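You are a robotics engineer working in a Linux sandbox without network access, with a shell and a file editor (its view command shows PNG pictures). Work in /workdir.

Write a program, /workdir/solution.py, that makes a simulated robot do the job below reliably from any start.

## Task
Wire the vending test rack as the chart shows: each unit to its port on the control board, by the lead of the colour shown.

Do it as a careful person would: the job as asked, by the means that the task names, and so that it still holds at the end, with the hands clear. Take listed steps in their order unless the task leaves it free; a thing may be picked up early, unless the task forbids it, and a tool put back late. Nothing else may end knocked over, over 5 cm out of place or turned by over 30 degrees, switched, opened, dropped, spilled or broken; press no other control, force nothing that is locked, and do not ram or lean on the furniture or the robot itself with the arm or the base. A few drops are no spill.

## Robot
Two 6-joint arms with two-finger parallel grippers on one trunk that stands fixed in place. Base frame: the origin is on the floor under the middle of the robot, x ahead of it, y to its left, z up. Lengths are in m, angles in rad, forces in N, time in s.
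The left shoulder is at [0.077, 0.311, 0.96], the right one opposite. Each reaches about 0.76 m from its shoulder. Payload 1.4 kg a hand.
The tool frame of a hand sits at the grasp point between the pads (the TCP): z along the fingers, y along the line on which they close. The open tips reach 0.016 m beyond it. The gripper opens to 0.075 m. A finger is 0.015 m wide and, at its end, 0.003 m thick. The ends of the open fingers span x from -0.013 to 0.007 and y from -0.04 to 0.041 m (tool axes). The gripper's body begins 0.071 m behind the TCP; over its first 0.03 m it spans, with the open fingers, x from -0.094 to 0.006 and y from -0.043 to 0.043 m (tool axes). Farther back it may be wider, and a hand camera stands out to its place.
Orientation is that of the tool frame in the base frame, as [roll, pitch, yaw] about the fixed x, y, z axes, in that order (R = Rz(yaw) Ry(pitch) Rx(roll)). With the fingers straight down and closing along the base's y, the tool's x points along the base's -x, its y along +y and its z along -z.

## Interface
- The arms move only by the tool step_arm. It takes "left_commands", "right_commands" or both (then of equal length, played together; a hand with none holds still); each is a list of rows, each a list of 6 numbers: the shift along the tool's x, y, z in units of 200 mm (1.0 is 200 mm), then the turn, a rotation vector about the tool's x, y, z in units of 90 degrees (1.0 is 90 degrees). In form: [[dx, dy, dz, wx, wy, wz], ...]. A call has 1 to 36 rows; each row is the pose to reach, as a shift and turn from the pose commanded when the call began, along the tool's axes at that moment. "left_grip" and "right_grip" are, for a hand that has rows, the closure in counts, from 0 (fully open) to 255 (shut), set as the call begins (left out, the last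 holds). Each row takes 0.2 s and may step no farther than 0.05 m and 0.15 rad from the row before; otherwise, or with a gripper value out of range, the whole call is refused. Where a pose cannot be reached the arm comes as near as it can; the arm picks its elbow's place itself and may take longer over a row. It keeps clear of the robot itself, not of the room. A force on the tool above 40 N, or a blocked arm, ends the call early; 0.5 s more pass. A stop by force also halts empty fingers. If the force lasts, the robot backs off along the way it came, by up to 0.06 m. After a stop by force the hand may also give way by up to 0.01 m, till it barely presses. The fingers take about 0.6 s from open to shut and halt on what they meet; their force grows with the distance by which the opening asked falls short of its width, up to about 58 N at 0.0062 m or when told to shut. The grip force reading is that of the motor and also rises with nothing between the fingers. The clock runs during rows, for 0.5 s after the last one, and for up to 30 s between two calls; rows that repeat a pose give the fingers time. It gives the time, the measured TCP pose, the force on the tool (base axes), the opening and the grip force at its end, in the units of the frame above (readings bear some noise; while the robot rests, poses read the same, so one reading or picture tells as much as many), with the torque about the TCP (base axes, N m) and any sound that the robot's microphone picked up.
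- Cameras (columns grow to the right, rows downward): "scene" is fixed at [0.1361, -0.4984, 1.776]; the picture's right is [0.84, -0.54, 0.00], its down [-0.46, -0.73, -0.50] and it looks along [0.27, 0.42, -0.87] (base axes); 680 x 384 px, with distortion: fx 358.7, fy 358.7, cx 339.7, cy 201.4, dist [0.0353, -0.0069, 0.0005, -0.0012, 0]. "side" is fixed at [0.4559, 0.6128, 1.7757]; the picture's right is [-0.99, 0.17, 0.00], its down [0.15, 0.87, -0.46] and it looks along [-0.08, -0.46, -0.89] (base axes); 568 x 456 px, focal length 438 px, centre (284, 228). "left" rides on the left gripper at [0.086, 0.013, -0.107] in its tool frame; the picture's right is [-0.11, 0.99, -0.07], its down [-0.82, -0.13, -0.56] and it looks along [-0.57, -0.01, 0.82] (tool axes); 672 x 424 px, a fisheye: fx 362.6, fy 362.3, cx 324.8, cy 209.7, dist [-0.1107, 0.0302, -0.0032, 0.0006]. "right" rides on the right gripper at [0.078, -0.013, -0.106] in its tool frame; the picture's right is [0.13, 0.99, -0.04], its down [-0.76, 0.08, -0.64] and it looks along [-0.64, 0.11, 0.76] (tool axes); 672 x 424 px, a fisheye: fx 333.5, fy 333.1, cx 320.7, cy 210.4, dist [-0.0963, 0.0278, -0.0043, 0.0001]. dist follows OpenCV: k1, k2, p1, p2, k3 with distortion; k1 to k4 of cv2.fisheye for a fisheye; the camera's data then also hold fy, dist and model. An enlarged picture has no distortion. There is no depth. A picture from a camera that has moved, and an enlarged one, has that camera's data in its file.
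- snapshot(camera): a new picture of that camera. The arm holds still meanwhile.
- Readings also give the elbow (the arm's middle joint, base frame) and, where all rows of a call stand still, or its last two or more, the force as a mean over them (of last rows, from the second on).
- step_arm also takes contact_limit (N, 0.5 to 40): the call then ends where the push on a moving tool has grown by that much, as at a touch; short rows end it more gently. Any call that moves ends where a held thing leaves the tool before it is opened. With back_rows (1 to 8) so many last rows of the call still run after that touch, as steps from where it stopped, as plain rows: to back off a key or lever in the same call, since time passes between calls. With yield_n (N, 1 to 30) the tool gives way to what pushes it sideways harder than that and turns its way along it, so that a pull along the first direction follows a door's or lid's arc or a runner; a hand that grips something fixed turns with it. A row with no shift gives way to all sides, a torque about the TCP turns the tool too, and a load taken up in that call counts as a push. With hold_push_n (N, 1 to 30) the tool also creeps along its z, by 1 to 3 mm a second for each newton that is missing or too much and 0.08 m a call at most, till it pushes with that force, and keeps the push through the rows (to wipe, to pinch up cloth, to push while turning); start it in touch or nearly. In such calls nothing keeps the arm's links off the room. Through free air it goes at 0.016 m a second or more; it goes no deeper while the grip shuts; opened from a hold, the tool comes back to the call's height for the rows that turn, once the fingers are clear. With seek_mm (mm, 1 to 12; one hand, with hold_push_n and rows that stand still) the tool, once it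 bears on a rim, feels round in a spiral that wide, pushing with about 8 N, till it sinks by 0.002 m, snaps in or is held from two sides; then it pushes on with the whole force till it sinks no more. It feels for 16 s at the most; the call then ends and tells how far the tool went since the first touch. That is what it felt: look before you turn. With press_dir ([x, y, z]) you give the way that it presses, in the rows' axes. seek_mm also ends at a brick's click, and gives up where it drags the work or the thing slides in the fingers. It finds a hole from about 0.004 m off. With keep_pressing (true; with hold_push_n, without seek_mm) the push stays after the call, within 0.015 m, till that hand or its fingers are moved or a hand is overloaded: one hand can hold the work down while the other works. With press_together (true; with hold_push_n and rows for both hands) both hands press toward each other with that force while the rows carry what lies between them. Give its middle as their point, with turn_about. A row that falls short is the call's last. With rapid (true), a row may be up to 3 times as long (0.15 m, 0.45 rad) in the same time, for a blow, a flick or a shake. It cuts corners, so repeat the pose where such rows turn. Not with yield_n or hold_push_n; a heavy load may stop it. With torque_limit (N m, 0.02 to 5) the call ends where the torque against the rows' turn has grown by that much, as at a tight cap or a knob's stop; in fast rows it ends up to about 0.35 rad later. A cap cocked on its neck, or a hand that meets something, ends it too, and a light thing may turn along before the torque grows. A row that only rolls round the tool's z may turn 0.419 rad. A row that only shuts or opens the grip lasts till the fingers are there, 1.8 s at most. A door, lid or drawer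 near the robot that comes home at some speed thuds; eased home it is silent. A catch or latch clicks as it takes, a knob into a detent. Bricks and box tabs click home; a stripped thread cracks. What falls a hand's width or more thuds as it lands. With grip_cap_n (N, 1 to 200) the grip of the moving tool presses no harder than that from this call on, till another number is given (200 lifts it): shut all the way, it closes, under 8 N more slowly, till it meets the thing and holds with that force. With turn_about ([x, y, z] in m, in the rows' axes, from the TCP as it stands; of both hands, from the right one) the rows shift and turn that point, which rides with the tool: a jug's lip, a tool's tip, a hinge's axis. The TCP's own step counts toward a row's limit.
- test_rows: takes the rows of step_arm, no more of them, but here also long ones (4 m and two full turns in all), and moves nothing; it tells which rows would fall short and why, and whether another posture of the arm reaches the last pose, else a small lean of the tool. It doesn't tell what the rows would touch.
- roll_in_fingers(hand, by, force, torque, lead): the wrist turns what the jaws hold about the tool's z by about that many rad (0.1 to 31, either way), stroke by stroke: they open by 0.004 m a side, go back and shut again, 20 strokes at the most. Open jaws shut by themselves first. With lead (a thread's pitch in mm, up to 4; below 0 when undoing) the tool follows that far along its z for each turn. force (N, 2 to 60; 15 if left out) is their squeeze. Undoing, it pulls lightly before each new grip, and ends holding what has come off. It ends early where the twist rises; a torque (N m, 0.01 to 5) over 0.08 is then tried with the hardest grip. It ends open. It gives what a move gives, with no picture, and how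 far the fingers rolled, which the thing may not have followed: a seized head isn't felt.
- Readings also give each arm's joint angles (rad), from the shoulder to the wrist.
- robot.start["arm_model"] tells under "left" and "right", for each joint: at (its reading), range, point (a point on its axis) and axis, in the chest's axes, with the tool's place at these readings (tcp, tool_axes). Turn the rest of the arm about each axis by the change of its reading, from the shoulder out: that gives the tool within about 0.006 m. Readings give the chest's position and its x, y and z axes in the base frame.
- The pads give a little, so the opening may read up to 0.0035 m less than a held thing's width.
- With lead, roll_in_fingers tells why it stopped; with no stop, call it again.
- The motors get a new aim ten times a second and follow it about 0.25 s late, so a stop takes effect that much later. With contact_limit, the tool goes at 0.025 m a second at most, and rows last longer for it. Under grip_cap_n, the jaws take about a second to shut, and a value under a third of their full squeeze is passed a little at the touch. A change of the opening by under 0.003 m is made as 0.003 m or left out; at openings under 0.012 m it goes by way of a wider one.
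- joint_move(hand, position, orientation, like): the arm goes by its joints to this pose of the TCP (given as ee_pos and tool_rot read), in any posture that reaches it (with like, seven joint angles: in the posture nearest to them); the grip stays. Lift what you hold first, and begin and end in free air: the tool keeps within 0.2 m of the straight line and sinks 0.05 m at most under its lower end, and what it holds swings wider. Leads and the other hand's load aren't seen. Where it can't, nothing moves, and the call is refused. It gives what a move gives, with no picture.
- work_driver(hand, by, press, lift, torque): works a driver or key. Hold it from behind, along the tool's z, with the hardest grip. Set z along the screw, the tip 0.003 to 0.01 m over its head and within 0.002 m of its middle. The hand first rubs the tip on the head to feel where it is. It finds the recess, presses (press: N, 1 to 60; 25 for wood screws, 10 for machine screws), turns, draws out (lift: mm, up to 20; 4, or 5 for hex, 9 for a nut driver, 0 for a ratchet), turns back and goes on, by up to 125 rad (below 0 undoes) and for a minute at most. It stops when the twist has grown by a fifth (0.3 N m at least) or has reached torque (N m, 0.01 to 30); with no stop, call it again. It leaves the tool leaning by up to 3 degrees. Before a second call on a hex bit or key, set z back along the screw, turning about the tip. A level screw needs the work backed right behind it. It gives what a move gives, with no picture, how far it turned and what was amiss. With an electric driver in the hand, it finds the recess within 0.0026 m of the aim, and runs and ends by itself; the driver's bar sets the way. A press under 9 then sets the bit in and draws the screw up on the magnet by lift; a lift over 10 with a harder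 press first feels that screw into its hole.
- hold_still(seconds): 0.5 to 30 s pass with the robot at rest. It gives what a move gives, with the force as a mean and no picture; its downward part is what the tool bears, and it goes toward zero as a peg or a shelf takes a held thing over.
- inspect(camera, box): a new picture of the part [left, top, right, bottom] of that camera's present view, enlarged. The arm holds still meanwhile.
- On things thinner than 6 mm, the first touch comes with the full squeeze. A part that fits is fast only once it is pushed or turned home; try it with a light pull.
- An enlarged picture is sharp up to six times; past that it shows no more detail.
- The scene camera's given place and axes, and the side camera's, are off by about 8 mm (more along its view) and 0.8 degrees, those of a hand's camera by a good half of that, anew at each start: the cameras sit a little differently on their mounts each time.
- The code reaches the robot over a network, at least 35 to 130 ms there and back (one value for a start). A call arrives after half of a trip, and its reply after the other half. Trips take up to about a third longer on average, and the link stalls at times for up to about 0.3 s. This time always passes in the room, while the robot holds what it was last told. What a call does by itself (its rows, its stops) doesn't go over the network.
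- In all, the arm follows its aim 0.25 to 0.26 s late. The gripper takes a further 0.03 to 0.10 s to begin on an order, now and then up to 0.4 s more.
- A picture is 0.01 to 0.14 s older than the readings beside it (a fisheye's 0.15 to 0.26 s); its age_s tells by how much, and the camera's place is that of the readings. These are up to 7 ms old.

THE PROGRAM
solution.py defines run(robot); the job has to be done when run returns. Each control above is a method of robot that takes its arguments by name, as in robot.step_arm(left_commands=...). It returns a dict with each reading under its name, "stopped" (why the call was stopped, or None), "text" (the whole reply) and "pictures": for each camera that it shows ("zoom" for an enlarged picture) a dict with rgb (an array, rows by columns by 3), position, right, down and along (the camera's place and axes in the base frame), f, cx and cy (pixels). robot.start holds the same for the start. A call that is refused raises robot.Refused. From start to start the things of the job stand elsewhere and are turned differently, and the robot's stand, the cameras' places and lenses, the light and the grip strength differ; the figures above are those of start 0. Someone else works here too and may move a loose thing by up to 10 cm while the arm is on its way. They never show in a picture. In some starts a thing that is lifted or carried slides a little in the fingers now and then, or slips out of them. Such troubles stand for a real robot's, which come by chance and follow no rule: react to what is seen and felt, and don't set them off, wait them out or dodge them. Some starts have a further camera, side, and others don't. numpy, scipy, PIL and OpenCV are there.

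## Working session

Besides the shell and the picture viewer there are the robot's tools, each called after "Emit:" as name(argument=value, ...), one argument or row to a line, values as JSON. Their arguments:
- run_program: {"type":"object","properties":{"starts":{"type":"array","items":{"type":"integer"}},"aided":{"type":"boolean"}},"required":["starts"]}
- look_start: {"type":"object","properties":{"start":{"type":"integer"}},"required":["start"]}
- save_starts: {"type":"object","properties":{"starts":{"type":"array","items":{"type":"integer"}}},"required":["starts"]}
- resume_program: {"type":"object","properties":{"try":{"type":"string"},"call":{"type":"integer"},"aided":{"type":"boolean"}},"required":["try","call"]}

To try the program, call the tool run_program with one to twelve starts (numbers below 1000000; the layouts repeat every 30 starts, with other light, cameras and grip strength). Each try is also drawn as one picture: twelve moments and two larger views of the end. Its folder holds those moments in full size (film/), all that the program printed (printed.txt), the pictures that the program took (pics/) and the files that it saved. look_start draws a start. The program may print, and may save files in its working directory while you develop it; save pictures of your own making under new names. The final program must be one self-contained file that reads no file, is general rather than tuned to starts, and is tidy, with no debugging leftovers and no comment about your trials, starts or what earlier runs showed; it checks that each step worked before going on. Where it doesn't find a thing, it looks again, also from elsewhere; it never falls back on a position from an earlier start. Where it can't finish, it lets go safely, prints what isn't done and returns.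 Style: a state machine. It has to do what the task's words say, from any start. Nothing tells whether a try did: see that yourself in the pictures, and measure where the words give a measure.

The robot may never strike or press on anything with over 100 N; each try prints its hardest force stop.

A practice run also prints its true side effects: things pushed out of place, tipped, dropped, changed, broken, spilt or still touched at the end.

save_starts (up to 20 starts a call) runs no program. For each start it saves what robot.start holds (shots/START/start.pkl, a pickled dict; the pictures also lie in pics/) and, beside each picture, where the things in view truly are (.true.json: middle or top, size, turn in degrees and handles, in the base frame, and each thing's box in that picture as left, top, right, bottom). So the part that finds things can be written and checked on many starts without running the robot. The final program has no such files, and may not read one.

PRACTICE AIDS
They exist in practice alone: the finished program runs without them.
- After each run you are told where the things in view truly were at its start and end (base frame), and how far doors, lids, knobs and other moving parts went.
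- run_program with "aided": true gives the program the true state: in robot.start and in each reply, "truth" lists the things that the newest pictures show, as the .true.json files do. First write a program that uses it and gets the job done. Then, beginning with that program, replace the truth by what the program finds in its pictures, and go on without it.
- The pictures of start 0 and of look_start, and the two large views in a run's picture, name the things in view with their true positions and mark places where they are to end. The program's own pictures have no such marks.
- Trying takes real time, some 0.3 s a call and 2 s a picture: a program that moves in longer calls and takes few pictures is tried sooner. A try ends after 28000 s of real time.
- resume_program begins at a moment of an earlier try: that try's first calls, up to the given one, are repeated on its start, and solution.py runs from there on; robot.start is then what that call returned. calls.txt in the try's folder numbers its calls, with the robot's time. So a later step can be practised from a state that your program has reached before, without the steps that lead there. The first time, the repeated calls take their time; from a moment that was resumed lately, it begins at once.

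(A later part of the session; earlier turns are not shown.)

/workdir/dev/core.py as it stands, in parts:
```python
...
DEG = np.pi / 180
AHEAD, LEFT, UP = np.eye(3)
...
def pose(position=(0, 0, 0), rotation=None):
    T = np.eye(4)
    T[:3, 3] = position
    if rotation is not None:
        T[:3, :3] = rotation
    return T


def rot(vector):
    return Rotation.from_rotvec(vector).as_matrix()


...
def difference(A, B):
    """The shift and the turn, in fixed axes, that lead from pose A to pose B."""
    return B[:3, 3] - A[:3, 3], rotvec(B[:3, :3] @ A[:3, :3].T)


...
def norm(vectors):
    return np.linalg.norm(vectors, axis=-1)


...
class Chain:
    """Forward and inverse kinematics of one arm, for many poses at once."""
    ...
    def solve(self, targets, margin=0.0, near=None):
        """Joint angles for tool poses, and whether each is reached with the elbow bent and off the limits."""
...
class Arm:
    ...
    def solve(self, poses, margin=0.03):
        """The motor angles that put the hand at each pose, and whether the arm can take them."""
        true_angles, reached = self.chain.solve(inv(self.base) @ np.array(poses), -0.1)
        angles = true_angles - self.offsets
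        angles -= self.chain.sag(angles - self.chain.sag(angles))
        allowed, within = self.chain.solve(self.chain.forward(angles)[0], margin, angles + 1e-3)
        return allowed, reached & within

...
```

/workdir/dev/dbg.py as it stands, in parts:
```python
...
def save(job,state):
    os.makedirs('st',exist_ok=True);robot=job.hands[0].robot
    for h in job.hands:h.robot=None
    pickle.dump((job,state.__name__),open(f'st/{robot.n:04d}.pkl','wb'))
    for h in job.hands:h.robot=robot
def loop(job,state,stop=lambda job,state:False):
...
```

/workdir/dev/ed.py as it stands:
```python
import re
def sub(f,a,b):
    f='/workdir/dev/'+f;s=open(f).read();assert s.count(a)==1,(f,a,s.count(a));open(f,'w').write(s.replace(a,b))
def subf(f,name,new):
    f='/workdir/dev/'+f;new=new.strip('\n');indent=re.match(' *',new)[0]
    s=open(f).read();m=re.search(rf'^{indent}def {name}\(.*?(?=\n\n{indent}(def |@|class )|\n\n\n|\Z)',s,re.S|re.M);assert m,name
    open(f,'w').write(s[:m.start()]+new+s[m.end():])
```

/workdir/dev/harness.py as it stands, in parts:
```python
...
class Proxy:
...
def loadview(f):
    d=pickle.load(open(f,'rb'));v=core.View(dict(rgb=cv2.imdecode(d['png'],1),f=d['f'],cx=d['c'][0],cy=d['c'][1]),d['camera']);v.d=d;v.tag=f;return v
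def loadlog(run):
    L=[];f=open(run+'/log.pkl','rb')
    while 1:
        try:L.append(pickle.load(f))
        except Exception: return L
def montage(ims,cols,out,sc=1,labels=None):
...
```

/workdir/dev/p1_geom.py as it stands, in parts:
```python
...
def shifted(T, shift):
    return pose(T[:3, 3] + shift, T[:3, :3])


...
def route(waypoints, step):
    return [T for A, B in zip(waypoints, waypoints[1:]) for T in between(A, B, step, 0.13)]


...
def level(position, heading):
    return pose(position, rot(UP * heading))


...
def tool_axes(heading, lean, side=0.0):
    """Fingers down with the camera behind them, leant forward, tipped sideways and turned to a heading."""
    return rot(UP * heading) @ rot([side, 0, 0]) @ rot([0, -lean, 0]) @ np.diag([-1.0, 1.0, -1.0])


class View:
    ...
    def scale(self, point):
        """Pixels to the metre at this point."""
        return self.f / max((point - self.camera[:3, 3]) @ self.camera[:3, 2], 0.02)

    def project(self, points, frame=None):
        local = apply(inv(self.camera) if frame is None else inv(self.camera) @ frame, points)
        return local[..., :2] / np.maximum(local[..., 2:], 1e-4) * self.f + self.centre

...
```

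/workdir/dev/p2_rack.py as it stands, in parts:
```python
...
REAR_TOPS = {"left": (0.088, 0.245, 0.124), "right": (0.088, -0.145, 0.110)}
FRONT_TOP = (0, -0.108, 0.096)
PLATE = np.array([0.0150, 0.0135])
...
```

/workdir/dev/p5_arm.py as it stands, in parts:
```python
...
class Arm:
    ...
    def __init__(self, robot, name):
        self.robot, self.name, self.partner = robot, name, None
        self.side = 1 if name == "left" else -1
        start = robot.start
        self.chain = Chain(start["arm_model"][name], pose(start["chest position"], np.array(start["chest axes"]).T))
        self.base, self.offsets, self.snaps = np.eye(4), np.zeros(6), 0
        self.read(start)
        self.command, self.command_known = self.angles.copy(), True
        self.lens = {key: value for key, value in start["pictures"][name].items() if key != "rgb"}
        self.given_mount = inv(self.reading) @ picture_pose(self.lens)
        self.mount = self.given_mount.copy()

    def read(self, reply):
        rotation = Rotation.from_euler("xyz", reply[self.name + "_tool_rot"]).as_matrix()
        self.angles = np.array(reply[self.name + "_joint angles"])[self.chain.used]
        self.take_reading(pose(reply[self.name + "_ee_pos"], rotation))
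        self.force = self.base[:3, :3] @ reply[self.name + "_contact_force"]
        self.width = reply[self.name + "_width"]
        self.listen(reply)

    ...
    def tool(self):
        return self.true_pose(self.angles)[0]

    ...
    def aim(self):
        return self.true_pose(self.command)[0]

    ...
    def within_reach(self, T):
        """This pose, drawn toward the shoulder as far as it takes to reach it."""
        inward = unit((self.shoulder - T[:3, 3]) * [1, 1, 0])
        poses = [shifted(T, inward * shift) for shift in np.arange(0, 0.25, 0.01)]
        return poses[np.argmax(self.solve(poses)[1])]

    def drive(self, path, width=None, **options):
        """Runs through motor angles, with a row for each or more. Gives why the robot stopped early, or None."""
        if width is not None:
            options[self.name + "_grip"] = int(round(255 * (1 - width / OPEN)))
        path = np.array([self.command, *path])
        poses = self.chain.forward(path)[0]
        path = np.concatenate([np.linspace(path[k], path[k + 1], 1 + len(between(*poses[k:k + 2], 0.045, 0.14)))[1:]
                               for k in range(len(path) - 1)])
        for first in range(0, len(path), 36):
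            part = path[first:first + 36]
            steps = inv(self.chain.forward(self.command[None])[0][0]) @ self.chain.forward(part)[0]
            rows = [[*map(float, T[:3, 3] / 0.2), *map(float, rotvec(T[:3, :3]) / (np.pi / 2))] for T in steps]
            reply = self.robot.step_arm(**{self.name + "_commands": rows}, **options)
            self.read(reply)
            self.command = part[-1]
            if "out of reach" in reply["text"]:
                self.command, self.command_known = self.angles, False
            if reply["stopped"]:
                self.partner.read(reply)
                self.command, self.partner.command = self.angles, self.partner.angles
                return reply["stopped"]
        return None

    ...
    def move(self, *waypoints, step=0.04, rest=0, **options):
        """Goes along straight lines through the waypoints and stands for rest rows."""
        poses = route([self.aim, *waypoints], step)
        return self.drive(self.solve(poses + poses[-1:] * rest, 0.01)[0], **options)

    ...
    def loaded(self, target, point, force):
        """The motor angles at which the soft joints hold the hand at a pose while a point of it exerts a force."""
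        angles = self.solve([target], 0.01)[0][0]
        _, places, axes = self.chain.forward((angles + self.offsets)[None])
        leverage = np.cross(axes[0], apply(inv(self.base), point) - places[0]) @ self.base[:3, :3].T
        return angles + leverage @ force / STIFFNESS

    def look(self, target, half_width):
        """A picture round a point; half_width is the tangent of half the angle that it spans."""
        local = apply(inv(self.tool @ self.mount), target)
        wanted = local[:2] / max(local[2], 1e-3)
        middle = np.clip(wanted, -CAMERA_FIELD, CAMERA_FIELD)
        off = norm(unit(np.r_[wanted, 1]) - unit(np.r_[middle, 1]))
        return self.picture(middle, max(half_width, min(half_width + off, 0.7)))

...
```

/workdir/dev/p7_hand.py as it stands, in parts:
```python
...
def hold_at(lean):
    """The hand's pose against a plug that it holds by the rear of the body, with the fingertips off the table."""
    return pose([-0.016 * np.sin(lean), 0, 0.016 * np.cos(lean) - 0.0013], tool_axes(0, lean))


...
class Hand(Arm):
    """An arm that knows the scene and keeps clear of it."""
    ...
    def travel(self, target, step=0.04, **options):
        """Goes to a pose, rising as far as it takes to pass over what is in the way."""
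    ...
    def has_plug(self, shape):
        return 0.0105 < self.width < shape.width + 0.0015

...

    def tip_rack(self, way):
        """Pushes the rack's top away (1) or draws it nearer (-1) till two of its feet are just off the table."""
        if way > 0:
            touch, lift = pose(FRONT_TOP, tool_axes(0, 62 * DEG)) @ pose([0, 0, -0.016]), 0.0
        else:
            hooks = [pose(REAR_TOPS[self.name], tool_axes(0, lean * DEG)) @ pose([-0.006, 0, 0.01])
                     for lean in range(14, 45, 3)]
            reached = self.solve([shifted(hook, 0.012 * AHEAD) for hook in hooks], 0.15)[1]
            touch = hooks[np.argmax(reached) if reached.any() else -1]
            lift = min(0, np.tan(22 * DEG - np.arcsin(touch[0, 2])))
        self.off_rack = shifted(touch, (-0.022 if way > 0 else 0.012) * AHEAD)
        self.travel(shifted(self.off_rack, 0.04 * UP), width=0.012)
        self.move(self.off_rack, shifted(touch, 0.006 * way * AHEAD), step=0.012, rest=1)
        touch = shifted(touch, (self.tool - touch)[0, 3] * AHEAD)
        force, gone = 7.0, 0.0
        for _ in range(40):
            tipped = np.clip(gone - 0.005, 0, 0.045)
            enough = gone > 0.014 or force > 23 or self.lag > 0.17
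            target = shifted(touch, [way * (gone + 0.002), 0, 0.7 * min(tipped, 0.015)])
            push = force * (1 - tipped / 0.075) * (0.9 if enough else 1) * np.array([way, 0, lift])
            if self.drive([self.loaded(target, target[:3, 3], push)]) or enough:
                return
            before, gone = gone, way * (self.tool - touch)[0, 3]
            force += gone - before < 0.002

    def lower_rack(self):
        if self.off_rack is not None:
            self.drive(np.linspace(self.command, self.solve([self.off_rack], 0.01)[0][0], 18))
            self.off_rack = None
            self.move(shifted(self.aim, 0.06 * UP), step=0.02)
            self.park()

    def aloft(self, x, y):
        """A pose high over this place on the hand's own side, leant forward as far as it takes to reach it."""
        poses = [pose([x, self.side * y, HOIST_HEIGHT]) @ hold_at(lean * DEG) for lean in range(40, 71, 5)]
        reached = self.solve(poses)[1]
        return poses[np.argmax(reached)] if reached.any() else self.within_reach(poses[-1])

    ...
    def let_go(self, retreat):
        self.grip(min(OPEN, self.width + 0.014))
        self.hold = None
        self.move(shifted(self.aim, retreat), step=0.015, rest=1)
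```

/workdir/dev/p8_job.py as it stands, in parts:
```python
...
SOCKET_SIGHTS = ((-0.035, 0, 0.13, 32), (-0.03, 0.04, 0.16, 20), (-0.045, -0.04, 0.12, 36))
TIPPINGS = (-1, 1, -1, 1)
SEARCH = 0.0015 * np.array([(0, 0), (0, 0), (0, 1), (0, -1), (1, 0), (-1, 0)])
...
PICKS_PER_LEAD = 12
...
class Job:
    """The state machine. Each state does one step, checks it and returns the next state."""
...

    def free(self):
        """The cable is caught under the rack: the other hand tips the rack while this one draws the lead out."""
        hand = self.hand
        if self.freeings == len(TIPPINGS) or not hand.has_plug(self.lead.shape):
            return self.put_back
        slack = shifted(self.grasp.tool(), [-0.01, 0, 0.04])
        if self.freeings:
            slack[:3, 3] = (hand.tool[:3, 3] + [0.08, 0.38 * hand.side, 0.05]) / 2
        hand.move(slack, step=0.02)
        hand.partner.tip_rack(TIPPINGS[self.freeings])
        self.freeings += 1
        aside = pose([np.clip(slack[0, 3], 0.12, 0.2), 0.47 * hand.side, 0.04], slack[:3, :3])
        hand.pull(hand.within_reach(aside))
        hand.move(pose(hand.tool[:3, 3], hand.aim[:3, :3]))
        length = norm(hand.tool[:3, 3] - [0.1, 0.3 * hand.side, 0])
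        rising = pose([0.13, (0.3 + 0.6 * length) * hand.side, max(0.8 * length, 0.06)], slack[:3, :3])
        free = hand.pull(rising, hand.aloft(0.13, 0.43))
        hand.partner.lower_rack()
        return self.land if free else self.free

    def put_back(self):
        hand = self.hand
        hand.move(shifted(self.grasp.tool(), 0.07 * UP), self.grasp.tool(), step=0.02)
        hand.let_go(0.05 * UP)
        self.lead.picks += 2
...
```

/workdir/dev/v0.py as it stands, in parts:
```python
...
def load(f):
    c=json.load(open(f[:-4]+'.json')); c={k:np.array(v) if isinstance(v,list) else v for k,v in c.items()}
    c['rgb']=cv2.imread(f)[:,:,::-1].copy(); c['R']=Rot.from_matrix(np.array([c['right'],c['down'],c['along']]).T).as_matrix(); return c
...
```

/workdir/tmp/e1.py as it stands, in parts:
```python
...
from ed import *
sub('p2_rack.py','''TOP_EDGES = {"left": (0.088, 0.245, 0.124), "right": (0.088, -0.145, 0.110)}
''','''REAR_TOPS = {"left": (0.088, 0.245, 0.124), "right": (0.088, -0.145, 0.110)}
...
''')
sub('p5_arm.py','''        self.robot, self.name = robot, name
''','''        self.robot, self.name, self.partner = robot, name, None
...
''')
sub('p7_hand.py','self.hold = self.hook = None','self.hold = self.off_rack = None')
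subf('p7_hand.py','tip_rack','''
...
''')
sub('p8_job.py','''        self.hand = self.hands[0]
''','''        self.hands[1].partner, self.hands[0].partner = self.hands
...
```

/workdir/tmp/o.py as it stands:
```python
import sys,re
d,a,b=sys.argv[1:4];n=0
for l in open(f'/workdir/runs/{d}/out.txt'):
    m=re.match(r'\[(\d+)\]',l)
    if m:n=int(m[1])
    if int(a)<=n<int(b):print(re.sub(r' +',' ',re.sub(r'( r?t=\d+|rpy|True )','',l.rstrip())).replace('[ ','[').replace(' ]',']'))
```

```bash
cd /workdir && python3 tmp/o.py 030_start3 135 136 | cut -c1-100 | head -16; python3 tmp/o.py 030_start6 147 148 | cut -c1-100 | head -18;  python3 tmp/o.py 030_start13 129 130 | cut -c1-100 | head -14; python3 tmp/o.py 030_start3 248 249 | cut -c1-100 | head -18
```

```text
[135] FREE white C
 tip_rack 11.0 [-14.1 -106.7 100.2] lag 0.056 [-13. 1. -1.] 0.012
 tip_rack 12.0 [-13.7 -106.3 100.2] lag 0.061 [-13. 2. -0.] 0.012
 tip_rack 13.0 [-13.4 -106.1 100.7] lag 0.065 [-14. 0. -1.] 0.012
 tip_rack 14.0 [-13.2 -105.9 100.7] lag 0.070 [-15. 0. -1.] 0.012
 tip_rack 15.0 [-12.8 -105.8 100.7] lag 0.075 [-15. -0. -0.] 0.012
 tip_rack 16.0 [-12.5 -105.5 100.9] lag 0.079 [-17. 2. -0.] 0.012
 tip_rack 17.0 [-12.4 -105.2 101.2] lag 0.084 [-19. 2. -1.] 0.012
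 tip_rack 18.0 [-11.8 -105.6 102.] lag 0.088 [-20. 1. -2.] 0.012
 tip_rack 19.0 [-11.5 -105.5 102.2] lag 0.093 [-22. 3. -1.] 0.012
 tip_rack 20.0 [-11.1 -104.9 101.9] lag 0.098 [-25. 4. 1.] 0.012
 tip_rack 21.0 [-11. -104.8 102.3] lag 0.102 [-25. 4. -0.] 0.012
 tip_rack 22.0 [-8.3 -106.9 105.8] lag 0.103 [-23. 1. 1.] 0.012
 tip_rack 22.0 [-8.1 -106.8 106.] lag 0.102 [-23. 0. 1.] 0.012
 tip_rack 23.0 [5. -111. 120.] lag 0.089 [-17. -0. -1.] 0.012
 tip_rack 23.0 [61. -89.7 169.1] lag 0.004 [1. -2. -0.] 0.012
[147] FREE white None
 tip_rack 11.0 [95. 245.4 116.4] lag 0.088 [12. 0. 1.] 0.0122
 tip_rack 12.0 [94.1 245.3 117.1] lag 0.095 [12. -0. 1.] 0.0122
 tip_rack 13.0 [93.3 245.3 117.2] lag 0.101 [17. -0. 2.] 0.0122
 tip_rack 14.0 [92.9 245.5 116.6] lag 0.108 [6. -0. -2.] 0.0122
 tip_rack 15.0 [93. 245.2 117.7] lag 0.115 [22. -1. 1.] 0.0122
 tip_rack 16.0 [92.1 245.6 116.4] lag 0.121 [6. 1. -1.] 0.0124
 tip_rack 17.0 [89.7 245.5 118.] lag 0.126 [16. -0. 2.] 0.0122
 tip_rack 17.0 [89.5 245.3 118.9] lag 0.123 [18. -1. 1.] 0.0122
 tip_rack 18.0 [88.9 245.5 118.7] lag 0.129 [17. -0. -0.] 0.0122
 tip_rack 19.0 [88.6 246. 118.2] lag 0.135 [9. -1. -1.] 0.0122
 tip_rack 20.0 [88.3 245.5 118.5] lag 0.141 [19. -1. -1.] 0.0124
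 tip_rack 21.0 [88.2 245.4 118.4] lag 0.147 [23. -0. 2.] 0.0122
 !! left stopped in row 1 (left hand): the arm was blocked (hand on something outside); the commande
 tip_rack 22.0 [104. 245.9 122.6] lag 0.000 [-1. 1. 1.] 0.0122
 RACK after tip_rack None ([0.59, 0.029, 0.797], -89.0, 0)
 pull [110. -467. 42.]
 pull False [102. -397. 213.]
[129] FREE white C
 tip_rack 11.0 [-12.6 -107.1 103.5] lag 0.054 [-13. 1. 1.] 0.0122
 tip_rack 12.0 [-12.5 -106.9 103.7] lag 0.058 [-14. 3. -2.] 0.0122
 tip_rack 13.0 [-12.1 -106.6 103.9] lag 0.063 [-12. -4. -1.] 0.0122
 tip_rack 14.0 [-11.8 -107.2 104.] lag 0.068 [-17. 1. 2.] 0.0122
 tip_rack 15.0 [-11.5 -107.1 104.1] lag 0.073 [-18. 3. 0.] 0.0122
 tip_rack 16.0 [-10.9 -106.8 103.2] lag 0.078 [-21. 1. 2.] 0.0122
 tip_rack 17.0 [-10.7 -107. 103.6] lag 0.082 [-19. 2. 0.] 0.0122
 tip_rack 18.0 [-10.6 -107.1 103.8] lag 0.087 [-19. 1. -1.] 0.0122
 tip_rack 19.0 [-10.3 -107.3 103.9] lag 0.091 [-22. 2. -1.] 0.0122
 tip_rack 20.0 [-9.9 -107.5 104.6] lag 0.096 [-22. 2. -0.] 0.0122
 tip_rack 21.0 [-10. -107.9 104.2] lag 0.101 [-26. 9. 2.] 0.0122
 tip_rack 22.0 [-9.2 -107.6 104.9] lag 0.104 [-23. -0. -0.] 0.0122
 tip_rack 23.0 [5.6 -108.7 117.8] lag 0.091 [-19. 2. 1.] 0.0122
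[248] FREE white C
 tip_rack 11.0 [92.1 244.3 112.5] lag 0.082 [14. -0. -2.] 0.012
 tip_rack 12.0 [91.5 246.1 112.2] lag 0.088 [7. -1. -2.] 0.012
 tip_rack 13.0 [91.3 245.6 112.3] lag 0.095 [10. 1. -2.] 0.012
 tip_rack 14.0 [91.5 246. 112.9] lag 0.103 [24. 1. -0.] 0.012
 tip_rack 15.0 [90.7 245.9 111.8] lag 0.109 [8. -1. -1.] 0.012
 tip_rack 16.0 [90.6 246.2 112.6] lag 0.115 [17. 1. -0.] 0.012
 tip_rack 17.0 [90.2 246.2 112.2] lag 0.121 [13. -0. -4.] 0.012
 tip_rack 18.0 [89.8 246.3 111.9] lag 0.127 [7. -1. -3.] 0.012
 tip_rack 19.0 [89.6 245.2 111.9] lag 0.133 [9. 2. -3.] 0.012
 tip_rack 20.0 [89.2 245.4 111.8] lag 0.139 [9. -0. -3.] 0.012
 !! left stopped in row 1 (left hand): the arm was blocked (hand on something outside); the commande
 tip_rack 21.0 [111.2 245.7 115.8] lag 0.000 [4. -0. 1.] 0.012
 RACK after tip_rack None ([0.531, 0.071, 0.794], -91.0, 0)
 pull False [86. -384. 33.]
 pull False [100. -346. 50.]
 RACK after lower_rack None ([0.531, 0.071, 0.794], -91.0, 0)
```

```bash
cd /workdir && cat > tmp/bl.py <<'E'
import sys,glob; sys.path.insert(0,'/workdir/dev')
from harness import *
from core import *
s0=pickle.load(open('/workdir/shots/0/start.pkl','rb'))
ch={n:Chain(s0['arm_model'][n],pose(s0['chest position'])) for n in('left','right')}
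P=lambda o,n:pose(o[n+'_ee_pos'],Rotation.from_euler('xyz',o[n+'_tool_rot']).as_matrix())
OK=[]
for d in sorted(sum([glob.glob(f'/workdir/runs/{p}*') for p in sys.argv[1:]],[])):
    L=loadlog(d);C={};prev=None
    for n,name,k,o,dt in L:
        if name!='step_arm':continue
        h='left' if 'left_commands' in k else 'right'
        if not C:C={a:P(s0,a) for a in ch}
        rows=np.array(k[h+'_commands']);T=C[h]@pose(rows[-1,:3]*.2,rot(rows[-1,3:]*np.pi/2))
        A=P(prev if o['stopped'] else o,h);sh,tu=difference(A,T)
        if norm(sh)>.1 or o['stopped']:
            q=np.array((prev if o['stopped'] else o)[h+'_joint angles'])[ch[h].used];qc=ch[h].solve(T,-.2,q)[0][0]
            rec=(norm(sh),norm(tu),np.abs(qc-q).max(),f"{d[14:]}:{n} rows {len(rows)} dp {norm(sh):.3f} dr {norm(tu):.3f} dq {np.round(qc-q,2)}")
            if o['stopped']:print(rec[3],o['stopped'][:60])
            else:OK.append(rec)
        C[h]=T
        if o['stopped']:C={a:P(o,a) for a in ch}
        prev=o
for i in range(3):
    for r in sorted(OK,key=lambda r:-r[i])[:3]:print('ok',r[3])
E
python3 tmp/bl.py 030 028 027 | cut -c1-190
```

```text
027_start3:137 rows 3 dp 0.054 dr 0.187 dq [-0.06 -0.05  0.02 -0.08  0.1  -0.07] stopped in row 3 (right hand): the held thing left the tool;
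028_start13:384 rows 2 dp 0.160 dr 0.607 dq [-0.04 -0.06  0.18  0.48 -0.   -0.04] stopped in row 2 (left hand): the arm was blocked (hand on s
028_start3:682 rows 2 dp 0.394 dr 0.680 dq [-0.69  0.53 -0.92  0.94  0.18 -0.68] stopped in row 2 (left hand): the arm was blocked (hand on s
028_start6:396 rows 2 dp 0.170 dr 0.633 dq [-0.03 -0.03  0.19  0.48 -0.01 -0.06] stopped in row 2 (left hand): the arm was blocked (hand on s
030_start3:267 rows 1 dp 0.396 dr 0.612 dq [-0.69  0.42 -0.76  0.82  0.2  -0.68] stopped in row 1 (left hand): the arm was blocked (hand on s
030_start6:168 rows 1 dp 0.170 dr 0.639 dq [-0.03 -0.02  0.17  0.49 -0.02 -0.06] stopped in row 1 (left hand): the arm was blocked (hand on s
ok 030_start11:106 rows 3 dp 1.878 dr 1.642 dq [ 0.02  0.96  1.8  -0.79 -0.16 -0.36]
ok 030_start11:105 rows 18 dp 1.877 dr 1.643 dq [ 0.02  0.97  1.77 -0.78 -0.16 -0.36]
ok 030_start11:107 rows 5 dp 1.841 dr 1.647 dq [ 0.02  0.98  2.25 -1.44 -0.15 -0.36]
ok 030_start11:132 rows 1 dp 1.710 dr 1.988 dq [-0.23 -1.3   2.26  1.04 -0.33 -0.65]
ok 030_start11:131 rows 1 dp 1.711 dr 1.974 dq [-0.23 -1.41  2.27  1.05 -0.34 -0.64]
ok 030_start11:133 rows 1 dp 1.703 dr 1.969 dq [-0.22 -1.29  2.23  1.05 -0.34 -0.64]
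ok 030_start11:66 rows 19 dp 1.560 dr 1.626 dq [-0.01 -2.11  3.23  0.3  -0.34 -0.3 ]
ok 030_start11:67 rows 3 dp 1.560 dr 1.625 dq [-0.01 -2.11  3.23  0.3  -0.33 -0.3 ]
ok 030_start11:61 rows 8 dp 0.805 dr 1.524 dq [-0.22 -1.72  3.22  0.28  0.07 -0.43]
```

```bash
cd /workdir
cat > tmp/q.py <<'E'
import sys; sys.path.insert(0,'/workdir/tmp')
from mh import *
d='/workdir/runs/028_start6'
ims=[]
for f in ['0020_r_calibrate','0026_r_calibrate']:
    v=loadview(f'{d}/v/{f}.pkl');p=np.array([.02,-.0,.07]);c=v.project(p);k=700/(.42*v.scale(p))
    ims.append(cv2.warpAffine(v.rgb,np.array([[-k,0,350+k*c[0]],[0,-k,170+k*c[1]]]),(700,340),flags=cv2.INTER_CUBIC))
montage(ims,2,'/workdir/tmp/a.png')
E
python3 tmp/q.py; for d in runs/027* runs/028*; do grep -E "FREE|pull|HOIST|DRAG" $d/out.txt | awk '/FREE/{printf " F"} /HOIST/{printf " H"} /DRAG/{printf " D"} /pull True/{printf "1"} /pull False/{printf "0"}'; echo " $d"; done;  python3 tmp/o.py 030_start6 111 112 | cut -c1-100 | tail -14
```

```text
 H1 F H0 F01 F runs/027_start0
 H1 F D runs/027_start1
 H0 F11 F H1 F runs/027_start15
 H0 F11 F H1 F runs/027_start29
 D1 H1 F H0 F00 F11 F runs/027_start3
 H0 F11 F H0 F11 F runs/027_start8
 H1 H0 F00 F00 F00 F00 F00 F H0 F00 F00 F00 F00 F00 F H0 F00 F00 F00 F00 F00 F H1 runs/028_start13
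 H1 H0 F11 H1 runs/028_start16
 H1 H1 H1 runs/028_start18
 H1 H1 H1 runs/028_start20
 H1 H1 H1 runs/028_start22
 H1 H1 D1 H1 runs/028_start23
 H0 F11 H1 H1 runs/028_start24
 H1 H1 H1 runs/028_start25
 H0 F11 H1 H1 runs/028_start28
 D1 H1 H0 F00 F00 F001 H1 runs/028_start3
 H1 H0 F00 F10 F10 F10 F10 F H0 F10 F10 F10 F10 F10 F H0 F10 F10 F10 F10 F10 F H1 runs/028_start6
 H0 F11 H0 F11 H1 runs/028_start8
 tip_rack 14.0 [-12. -107.4 100.8] lag 0.076 [-17. 2. 0.] 0.0122
 tip_rack 15.0 [-11.6 -107.7 102.6] lag 0.080 [-20. 4. -3.] 0.0122
 tip_rack 16.0 [-11.5 -107.8 102.6] lag 0.085 [-19. 2. -1.] 0.0122
 tip_rack 17.0 [-11.3 -108.2 103.] lag 0.090 [-19. 3. -0.] 0.0122
 tip_rack 18.0 [-10.9 -109.1 103.6] lag 0.095 [-20. 1. -1.] 0.0122
 tip_rack 19.0 [-11. -109.2 103.3] lag 0.100 [-18. -0. 3.] 0.0121
 tip_rack 20.0 [-10.1 -109.4 104.2] lag 0.104 [-22. 2. 1.] 0.0121
 tip_rack 21.0 [-9.9 -109.8 104.6] lag 0.109 [-20. -1. 3.] 0.0121
 tip_rack 22.0 [8.8 -105.4 121.7] lag 0.089 [-17. -1. -0.] 0.0122
 tip_rack 22.0 [8.4 -106.7 120.7] lag 0.073 [-17. -2. 4.] 0.0124
 RACK after tip_rack None ([0.591, 0.029, 0.799], -89.0, 3)
 pull [109. -467. 39.]
 pull False [113. -403. 192.]
 RACK after lower_rack None ([0.589, 0.029, 0.797], -89.0, 0)
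```

View /workdir/tmp/a.png

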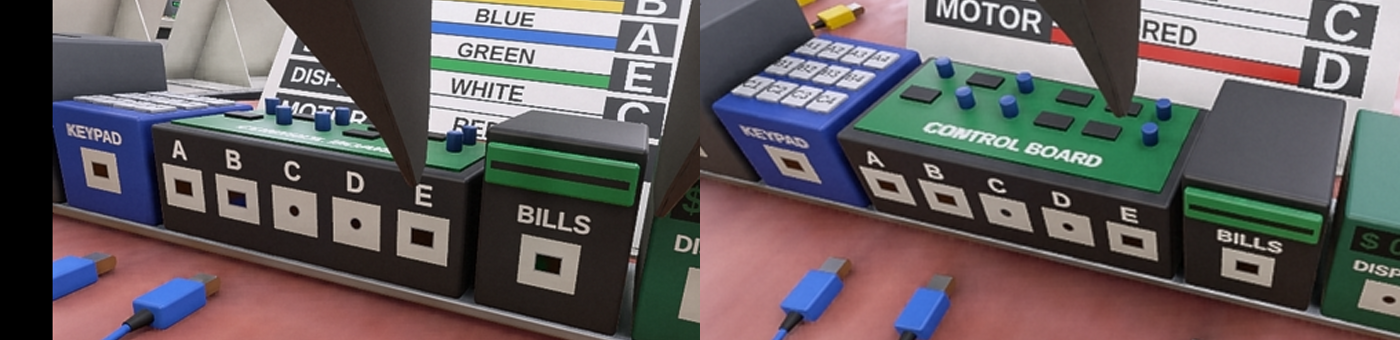

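```bash
cd /workdir && cat > tmp/tt.py <<'E'
import sys,re,glob
for d in sorted(sum([glob.glob(f'/workdir/runs/{p}*') for p in sys.argv[1:]],[])):
    seq=[];out=[]
    for l in list(open(d+'/out.txt'))+['']:
        m=re.match(r'\s+tip_rack ([\d.]+) \[(.*?)\] lag',l)
        if m:seq.append((float(m[1]),*map(float,m[2].split())))
        elif '!!' in l:continue
        elif seq and ('pull' not in l or len(sys.argv)>2):
            a,b=seq[0],seq[-1];t=re.search(r', (\d+)\)',l)
            out.append(f"{'B' if a[1]<30 else 'F'}{'l' if a[2]>0 else 'r'} z{a[3]:.0f} {b[0]:.0f}N d({b[1]-a[1]:.0f},{b[3]-a[3]:.0f}){' '+t[1]+'deg' if t else ''}");seq=[]
    if out:print(d[14:],' | '.join(out[:8]))
E
python3 tmp/tt.py 028 030
```

```text
028_start13 Fl z115 18N d(-47,19) | Br z120 12N d(96,97) | Fl z114 20N d(18,1)
028_start16 Fl z118 14N d(-17,9)
028_start24 Fr z103 20N d(-12,7)
028_start28 Fr z103 17N d(-16,10)
028_start3 Fl z126 20N d(12,3)
028_start6 Fl z116 18N d(-10,5) | Fl z117 20N d(11,6) | Fl z123 16N d(-13,7) | Fl z122 15N d(-6,3) | Fl z123 16N d(-21,10) | Fl z125 13N d(-17,9)
028_start8 Fr z102 15N d(-10,7) | Fl z115 14N d(-12,7)
030_start11 Fl z117 15N d(-10,6) 5deg
030_start13 Fl z116 19N d(-24,13) 11deg | Br z104 23N d(27,26) 12deg
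030_start3 Fl z114 21N d(-35,17) 15deg | Br z100 23N d(75,69) 0deg | Fl z113 19N d(-31,16) 13deg | Br z100 23N d(108,49) 0deg | Fl z112 21N d(19,3) 0deg | Br z101 22N d(76,66) 0deg | Fl z113 19N d(-35,17) 15deg | Br z99 23N d(75,64) 0deg
030_start6 Fl z116 19N d(-12,6) 5deg | Br z98 22N d(23,22) 3deg | Fl z116 22N d(9,6) 0deg | Fl z119 19N d(-8,3) 4deg | Fl z119 19N d(-41,18) 18deg | Br z112 20N d(14,8) 1deg
```

```bash
cd /workdir && cat > tmp/e.py <<'E'
import sys; sys.path.insert(0,'/workdir/dev')
from ed import *
sub('p5_arm.py','''            self.read(reply)
            self.command = part[-1]''','''            self.read(reply)
            self.partner.read(reply)
            self.command = part[-1]''')
sub('p5_arm.py','''                self.partner.read(reply)
                self.command, self''','''                self.command, self''')
subf('p7_hand.py','pull','''
    def pull(self, *waypoints, relief=()):
        """Draws a lead along in short stages. False as soon as it holds the hand back, through all steps of relief."""
        for stage in route([self.aim, *waypoints], 0.045):
            if self.move(stage, step=0.025) or self.lag > 0.028 and not any(self.lag < 0.02 for _ in relief):
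                return False
        return True
''')
subf('p7_hand.py','tip_rack','''
    def tip_rack(self, way):
        """Pushes the rack's top away (1) or draws it nearer (-1), harder and harder, till two of its feet are just
        off the table. Yields whenever the rack is at rest."""
        if way > 0:
            touch, lift = pose(FRONT_TOP, tool_axes(0, 62 * DEG)) @ pose([0, 0, -0.016]), 0.0
        else:
            hooks = [pose(REAR_TOPS[self.name], tool_axes(0, lean * DEG)) @ pose([-0.006, 0, 0.004])
                     for lean in range(14, 45, 3)]
            reached = self.solve([shifted(hook, 0.012 * AHEAD) for hook in hooks], 0.15)[1]
            touch = hooks[np.argmax(reached) if reached.any() else -1]
            lift = min(0, np.tan(22 * DEG - np.arcsin(touch[0, 2])))
        self.off_rack = shifted(touch, (-0.022 if way > 0 else 0.012) * AHEAD)
        self.travel(shifted(self.off_rack, 0.04 * UP), width=0.012)
        self.move(self.off_rack, shifted(touch, 0.006 * way * AHEAD), step=0.012, rest=1)
        touch = shifted(touch, (self.tool - touch)[0, 3] * AHEAD)
        force, gone, enough = 7.0, 0.0, False
        while not enough:
            tipped = np.clip(gone - 0.005, 0, 0.045)
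            enough = gone > 0.014 or force > 25 or norm(difference(self.tool, self.aim)[1]) > 0.56
            target = shifted(touch, [way * (gone + 0.002), 0, 0.7 * min(tipped, 0.015)])
            push = force * (1 - tipped / 0.075) * (0.9 if enough else 1) * np.array([way, 0, lift])
            if self.drive([self.loaded(target, target[:3, 3], push)]):
                return
            before, gone = gone, way * (self.tool - touch)[0, 3]
            if enough or gone - before < 0.002:
                force += 1
                yield
''')
sub('p2_rack.py','FRONT_TOP = (0, -0.108, 0.096)','FRONT_TOP = (0, -0.108, 0.093)')
sub('p8_job.py','TIPPINGS = (-1, 1, -1, 1)','TIPPINGS = ((-1, "slack"), (1, "taut"), (-1, "slack"), (1, "slack"), (-1, "slack"))')
subf('p8_job.py','free','''
    def free(self):
        """The cable is caught under the rack: the other hand tips the rack while this one draws the lead out."""
        hand = self.hand
        if self.freeings == len(TIPPINGS) or not hand.has_plug(self.lead.shape):
            return self.put_back
        slack = shifted(self.grasp.tool(), [-0.01, 0, 0.04])
        aside = pose([np.clip(slack[0, 3], 0.12, 0.2), 0.47 * hand.side, 0.04], slack[:3, :3])
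        if self.freeings:
            slack[:3, 3], aside[1, 3] = (0.09, 0.38 * hand.side, 0.05), 0.52 * hand.side
        hand.move(slack, step=0.02)
        way, cable = TIPPINGS[self.freeings]
        self.freeings += 1
        tipping = hand.partner.tip_rack(way)
        if cable == "slack":
            list(tipping)
        if not hand.pull(hand.within_reach(aside), relief=tipping):
            hand.move(pose(hand.tool[:3, 3], hand.aim[:3, :3]))
        length = norm(hand.tool[:3, 3] - [0.1, 0.3 * hand.side, 0])
        rising = pose([0.13, (0.3 + 0.6 * length) * hand.side, max(0.8 * length, 0.06)], slack[:3, :3])
        free = hand.pull(rising, hand.aloft(0.13, 0.43), relief=tipping)
        hand.partner.lower_rack()
        return self.land if free else self.free
''')
E
python3 tmp/e.py && sh dev/build.sh && cat > dev/exp9.py <<'E'
from dbg import *
import dbg
def rk(robot): r=robot.rack; return r and (r['centre'],r['yaw'],r.get('tilt'))
def peek(s,tag):
    s.robot.snapshot(camera='scene');s.look([.05,s.tool[1,3],.1],.9);print('   RACK',tag,rk(s.robot))
_l=Hand.lower_rack
def lower(s):
    peek(s,'up');_l(s)
Hand.lower_rack=lower
def run(robot,which=slice(2,4)):
    sys.stdout=open('out.txt','w',1)
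    job=Job(Proxy(robot));loop(job,job.calibrate,lambda j,s:s.__name__=='choose_lead');print('   RACK',rk(job.hand.robot))
    for lead in job.leads:lead.picks=99
    for lead in job.leads[which]:
        lead.picks=PICKS_PER_LEAD-3;last=[]
        loop(job,job.choose_lead,lambda j,s:last.append(s.__name__) or s.__name__ in('land','finish','carry'))
        if last[-1]=='land':
            print('FREED',lead.colour);h=job.hand;h.look([.12,h.side*.4,0],.8)
            h.move(h.within_reach(level([.14,h.side*.42,.012],0)@hold_at(35*DEG)),step=.025);h.let_go(.05*UP)
        lead.picks=99
    save(job,job.choose_lead)
E
cat > solution.py <<'E'
import sys
sys.path.insert(0,'/workdir/dev')
import exp9
def run(robot): exp9.run(robot,slice(3,4))
E
python3 -c "import solution"
```

```text
(no output)
```

Emit:
run_program(
  starts=[43,6,3,36],
  aided=true,
)

```text
start 43: the program ran to its end; ended at 160 s after 130 calls; force stops 0; side effects: none; picture: runs/031_start43/film.png
truly, at the start (base frame, m): yellow lead middle [0.679, 0.422, 0.751]; yellow plug middle [0.773, 0.475, 0.755], turned -80.0 degrees; yellow plug middle [0.786, 0.406, 0.755], turned -80.0 degrees; blue lead middle [0.379, 0.15, 0.751]; blue plug middle [0.46, 0.186, 0.755], turned -90.0 degrees; blue plug middle [0.46, 0.116, 0.755], turned -90.0 degrees; green lead middle [0.384, -0.058, 0.751]; green plug middle [0.465, -0.022, 0.755], turned -89.0 degrees; green plug middle [0.466, -0.092, 0.755], turned -89.0 degrees; white lead middle [0.598, -0.251, 0.751]; white plug middle [0.708, -0.224, 0.755], turned -95.0 degrees; white plug middle [0.702, -0.294, 0.755], turned -95.0 degrees; red lead middle [0.687, -0.433, 0.751]; red plug middle [0.769, -0.344, 0.755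], turned -59.0 degrees; red plug middle [0.804, -0.404, 0.755], turned -59.0 degrees
truly, at the end (base frame, m): yellow lead middle [0.679, 0.422, 0.751]; yellow plug middle [0.773, 0.475, 0.755], turned -80.0 degrees; yellow plug middle [0.786, 0.406, 0.755], turned -80.0 degrees; blue lead middle [0.379, 0.15, 0.751]; blue plug middle [0.46, 0.186, 0.755], turned -90.0 degrees; blue plug middle [0.46, 0.116, 0.755], turned -90.0 degrees; green lead middle [0.384, -0.058, 0.751]; green plug middle [0.465, -0.022, 0.755], turned -89.0 degrees; green plug middle [0.466, -0.092, 0.755], turned -89.0 degrees; white lead middle [0.596, -0.306, 0.753]; white plug middle [0.674, -0.333, 0.759], turned -99.0 degrees; white plug middle [0.704, -0.361, 0.755], turned -107.0 degrees; red lead middle [0.687, -0.433, 0.751]; red plug middle [0.769, -0.344, 0.755], turned -59.0 degrees; red plug middle [0.804, -0.404, 0.755], turned -59.0 degrees; vending test rack middle [0.578, 0.088, 0.811], turned -87.0 degrees

start 6: the program ran to its end; ended at 291 s after 218 calls; force stops 0; side effects: none; picture: runs/031_start6/film.png
truly, at the start (base frame, m): yellow lead middle [0.66, 0.441, 0.737]; yellow plug middle [0.768, 0.442, 0.741], turned -109.0 degrees; yellow plug middle [0.745, 0.375, 0.741], turned -109.0 degrees; blue lead middle [0.393, 0.116, 0.737]; blue plug middle [0.471, 0.156, 0.741], turned -86.0 degrees; blue plug middle [0.476, 0.087, 0.741], turned -86.0 degrees; green lead middle [0.388, -0.105, 0.737]; green plug middle [0.472, -0.077, 0.741], turned -94.0 degrees; green plug middle [0.467, -0.147, 0.741], turned -94.0 degrees; white lead middle [0.563, -0.254, 0.737]; white plug middle [0.677, -0.256, 0.742], turned -109.0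 degrees; white plug middle [0.653, -0.323, 0.741], turned -109.0 degrees; red lead middle [0.577, -0.366, 0.737]; red plug middle [0.693, -0.399, 0.741], turned -123.0 degrees; red plug middle [0.656, -0.458, 0.741], turned -123.0 degrees
truly, at the end (base frame, m): yellow lead middle [0.66, 0.441, 0.737]; yellow plug middle [0.768, 0.442, 0.741], turned -109.0 degrees; yellow plug middle [0.745, 0.375, 0.741], turned -109.0 degrees; blue lead middle [0.393, 0.116, 0.737]; blue plug middle [0.471, 0.156, 0.741], turned -86.0 degrees; blue plug middle [0.476, 0.087, 0.741], turned -86.0 degrees; green lead middle [0.388, -0.105, 0.737]; green plug middle [0.472, -0.077, 0.741], turned -94.0 degrees; green plug middle [0.467, -0.147, 0.741], turned -94.0 degrees; white lead middle [0.613, -0.291, 0.741]; white plug middle [0.681, -0.244, 0.743], turned -107.0 degrees; white plug middle [0.674, -0.376, 0.742], turned -108.0 degrees; red lead middle [0.567, -0.382, 0.737]; red plug middle [0.688, -0.401, 0.741], turned -108.0 degrees; red plug middle [0.656, -0.458, 0.741], turned -119.0 degrees; vending test rack middle [0.595, 0.028, 0.797], turned -87.0 degrees

start 3: the program ran to its end; ended at 114 s after 86 calls; force stops 0; side effects: none; picture: runs/031_start3/film.png
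truly, at the start (base frame, m): yellow lead middle [0.667, 0.417, 0.734]; yellow plug middle [0.774, 0.426, 0.739], turned -104.0 degrees; yellow plug middle [0.758, 0.358, 0.739], turned -104.0 degrees; blue lead middle [0.354, 0.133, 0.734]; blue plug middle [0.436, 0.166, 0.739], turned -92.0 degrees; blue plug middle [0.434, 0.096, 0.739], turned -91.0 degrees; green lead middle [0.341, 0.009, 0.734]; green plug middle [0.427, 0.03, 0.739], turned -100.0 degrees; green plug middle [0.415, -0.039, 0.739], turned -100.0 degrees; white lead middle [0.505, -0.281, 0.734]; white plug middle [0.616, -0.257, 0.739], turned -96.0 degrees; white plug middle [0.609, -0.327, 0.739], turned -96.0 degrees; red lead middle [0.574, -0.451, 0.734]; red plug middle [0.69, -0.418, 0.739], turned -91.0 degrees; red plug middle [0.689, -0.488, 0.739], turned -91.0 degrees; vending test rack middle [0.534, 0.071, 0.794], turned -91.0 degrees
truly, at the end (base frame, m): yellow lead middle [0.667, 0.417, 0.734]; yellow plug middle [0.774, 0.426, 0.739], turned -104.0 degrees; yellow plug middle [0.758, 0.358, 0.739], turned -104.0 degrees; blue lead middle [0.354, 0.133, 0.734]; blue plug middle [0.436, 0.166, 0.739], turned -92.0 degrees; blue plug middle [0.434, 0.096, 0.739], turned -91.0 degrees; green lead middle [0.341, 0.009, 0.734]; green plug middle [0.427, 0.03, 0.739], turned -100.0 degrees; green plug middle [0.415, -0.039, 0.739], turned -100.0 degrees; white lead middle [0.504, -0.285, 0.736]; white plug middle [0.606, -0.254, 0.74], turned -56.0 degrees; white plug middle [0.609, -0.327, 0.739], turned -96.0 degrees; red lead middle [0.574, -0.451, 0.734]; red plug middle [0.69, -0.418, 0.739], turned -91.0 degrees; red plug middle [0.689, -0.488, 0.739], turned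 -91.0 degrees; vending test rack middle [0.534, 0.071, 0.794], turned -91.0 degrees

start 36: the program ran to its end; ended at 176 s after 131 calls; force stops 0; side effects: none; picture: runs/031_start36/film.png
truly, at the start (base frame, m): yellow lead middle [0.66, 0.441, 0.735]; yellow plug middle [0.768, 0.442, 0.739], turned -109.0 degrees; yellow plug middle [0.745, 0.375, 0.739], turned -109.0 degrees; blue lead middle [0.393, 0.116, 0.735]; blue plug middle [0.471, 0.156, 0.739], turned -86.0 degrees; blue plug middle [0.476, 0.087, 0.739], turned -86.0 degrees; green lead middle [0.388, -0.105, 0.735]; green plug middle [0.472, -0.077, 0.739], turned -94.0 degrees; green plug middle [0.467, -0.147, 0.739], turned -94.0 degrees; white lead middle [0.563, -0.254, 0.734]; white plug middle [0.677, -0.256, 0.739], turned -109.0 degrees; white plug middle [0.653, -0.323, 0.739], turned -109.0 degrees; red lead middle [0.577, -0.366, 0.734]; red plug middle [0.693, -0.399, 0.739], turned -123.0 degrees; red plug middle [0.656, -0.458, 0.739], turned -123.0 degrees
truly, at the end (base frame, m): yellow lead middle [0.66, 0.441, 0.735]; yellow plug middle [0.768, 0.442, 0.739], turned -109.0 degrees; yellow plug middle [0.745, 0.375, 0.739], turned -109.0 degrees; blue lead middle [0.393, 0.116, 0.735]; blue plug middle [0.471, 0.156, 0.739], turned -86.0 degrees; blue plug middle [0.476, 0.087, 0.739], turned -86.0 degrees; green lead middle [0.388, -0.105, 0.735]; green plug middle [0.472, -0.077, 0.739], turned -94.0 degrees; green plug middle [0.467, -0.147, 0.739], turned -94.0 degrees; white lead middle [0.608, -0.297, 0.736]; white plug middle [0.679, -0.257, 0.74], turned -114.0 degrees; white plug middle [0.736, -0.373, 0.74], turned -90.0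 degrees; red lead middle [0.576, -0.368, 0.734]; red plug middle [0.693, -0.399, 0.739], turned -122.0 degrees; red plug middle [0.656, -0.458, 0.739], turned -123.0 degrees; vending test rack middle [0.59, 0.028, 0.795], turned -88.0 degrees
```

```bash
cd /workdir && cat > tmp/fr.py <<'E'
import sys,re,glob
for d in sorted(sum([glob.glob(f'/workdir/runs/{p}*') for p in sys.argv[1:]],[])):
    o=d[14:];seq=[]
    for l in open(d+'/out.txt'):
        m=re.match(r'\s+tip_rack ([\d.]+) \[(.*?)\] lag',l)
        if m:seq.append((float(m[1]),*map(float,m[2].split())));continue
        if seq and '!!' not in l:
            a,b=seq[0],seq[-1];o+=f" {'B' if a[1]<30 else 'F'} z{a[3]:.0f} {b[0]:.0f}N d({b[1]-a[1]:.0f},{b[3]-a[3]:.0f})";seq=[]
        m=re.match(r'\[(\d+)\] t=\d+ rt=\d+ (FREE|HOIST|DRAG|PUT_BACK|WITHDRAW|RECOVER) (\w)',l)
        if m:o+=f'\n  {m[1]} {m[2]} {m[3]}'
        elif ' pull ' in l:o+=' '+re.sub(r'[. ]+',' ',l.strip()[5:]).replace('True','1').replace('False','0')
        elif 'RACK up' in l:o+=' '+l.strip()[8:]
        elif '!!' in l:o+=' !'+l.strip()[3:60]
        elif 'FREED' in l or 'Error' in l:o+=' '+l.strip()
    print(o)
E
python3 tmp/fr.py 031
```

```text
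031_start3
  51 HOIST w 0 [ 100 -335 83 ]
  53 FREE w F z119 18N d(-10,6) 0 [ 93 -404 31 ] 0 [ 98 -358 93 ] ([0.529, 0.071, 0.797], -91.0, 4) !left stopped in row 7 (right hand): the held thing left t
  83 FREE w
  83 PUT_BACK w
031_start36
  50 WITHDRAW w
  61 HOIST w 0 [ 91 -355 83 ]
  63 FREE w F z122 19N d(-12,6) 0 [ 93 -403 31 ] 0 [ 108 -356 67 ] ([0.574, 0.03, 0.798], -91.0, 5)
  92 FREE w B z101 22N d(21,19) 1 [ 100 -510 38 ] !right stopped in row 2 (right hand): the held thing left  0 [ 127 -421 247 ] ([0.59, 0.028, 0.795], -88.0, 0)
  128 FREE w
  128 PUT_BACK w
031_start43
  51 HOIST w 0 [ 137 -328 61 ]
  53 FREE w F z122 20N d(-14,7) 0 [ 142 -408 33 ] 0 [ 113 -366 105 ] ([0.567, 0.088, 0.815], -88.0, 6)
  84 FREE w B z99 23N d(19,21) 1 [ 152 -517 42 ] 1 [ 115 -432 454 ] ([0.584, 0.088, 0.815], -87.0, 6) FREED white
031_start6
  52 HOIST w 0 [ 90 -354 83 ]
  54 FREE w F z124 20N d(-2,0) 0 [ 87 -400 35 ] 0 [ 96 -355 86 ] ([0.578, 0.03, 0.798], -91.0, 1)
  83 FREE w B z103 22N d(14,16) 1 [ 83 -504 30 ] 0 [ 108 -413 214 ] ([0.591, 0.028, 0.797], -88.0, 0)
  118 FREE w F z122 21N d(-5,0) 1 [ 92 -508 42 ] 0 [ 106 -410 216 ] ([0.586, 0.028, 0.8], -88.0, 4)
  152 FREE w B z113 17N d(1,0) 1 [ 92 -509 42 ] 0 [ 115 -421 220 ] ([0.596, 0.028, 0.797], -87.0, 0)
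  181 FREE w F z124 21N d(-6,0) 1 [ 92 -510 42 ] 0 [ 113 -420 223 ] ([0.593, 0.028, 0.799], -87.0, 2)
  215 FREE w
  215 PUT_BACK w
```

Emit:
save_starts(
  starts=[60,61,62,63,64,65,66,67,68,69,70,71,72,73,74,75,76,77,78,79],
)

```text
shots/60: start.pkl, pics/000_scene.true.json, pics/000_right.true.json, pics/000_left.true.json, pics/000_side.true.json
shots/61: start.pkl, pics/000_scene.true.json, pics/000_right.true.json, pics/000_left.true.json, pics/000_side.true.json
shots/62: start.pkl, pics/000_scene.true.json, pics/000_right.true.json, pics/000_left.true.json, pics/000_side.true.json
shots/63: start.pkl, pics/000_scene.true.json, pics/000_right.true.json, pics/000_left.true.json, pics/000_side.true.json
shots/64: start.pkl, pics/000_scene.true.json, pics/000_right.true.json, pics/000_left.true.json, pics/000_side.true.json
shots/65: start.pkl, pics/000_scene.true.json, pics/000_right.true.json, pics/000_left.true.json, pics/000_side.true.json
shots/66: start.pkl, pics/000_scene.true.json, pics/000_right.true.json, pics/000_left.true.json, pics/000_side.true.json
shots/67: start.pkl, pics/000_scene.true.json, pics/000_right.true.json, pics/000_left.true.json, pics/000_side.true.json
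shots/68: start.pkl, pics/000_scene.true.json, pics/000_right.true.json, pics/000_left.true.json, pics/000_side.true.json
shots/69: start.pkl, pics/000_scene.true.json, pics/000_right.true.json, pics/000_left.true.json, pics/000_side.true.json
shots/70: start.pkl, pics/000_scene.true.json, pics/000_right.true.json, pics/000_left.true.json, pics/000_side.true.json
shots/71: start.pkl, pics/000_scene.true.json, pics/000_right.true.json, pics/000_left.true.json, pics/000_side.true.json
shots/72: start.pkl, pics/000_scene.true.json, pics/000_right.true.json, pics/000_left.true.json, pics/000_side.true.json
shots/73: start.pkl, pics/000_scene.true.json, pics/000_right.true.json, pics/000_left.true.json, pics/000_side.true.json
shots/74: start.pkl, pics/000_scene.true.json, pics/000_right.true.json, pics/000_left.true.json, pics/000_side.true.json
shots/75: start.pkl, pics/000_scene.true.json, pics/000_right.true.json, pics/000_left.true.json, pics/000_side.true.json
shots/76: start.pkl, pics/000_scene.true.json, pics/000_right.true.json, pics/000_left.true.json, pics/000_side.true.json
shots/77: start.pkl, pics/000_scene.true.json, pics/000_right.true.json, pics/000_left.true.json, pics/000_side.true.json
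shots/78: start.pkl, pics/000_scene.true.json, pics/000_right.true.json, pics/000_left.true.json, pics/000_side.true.json
shots/79: start.pkl, pics/000_scene.true.json, pics/000_right.true.json, pics/000_left.true.json, pics/000_side.true.json
```

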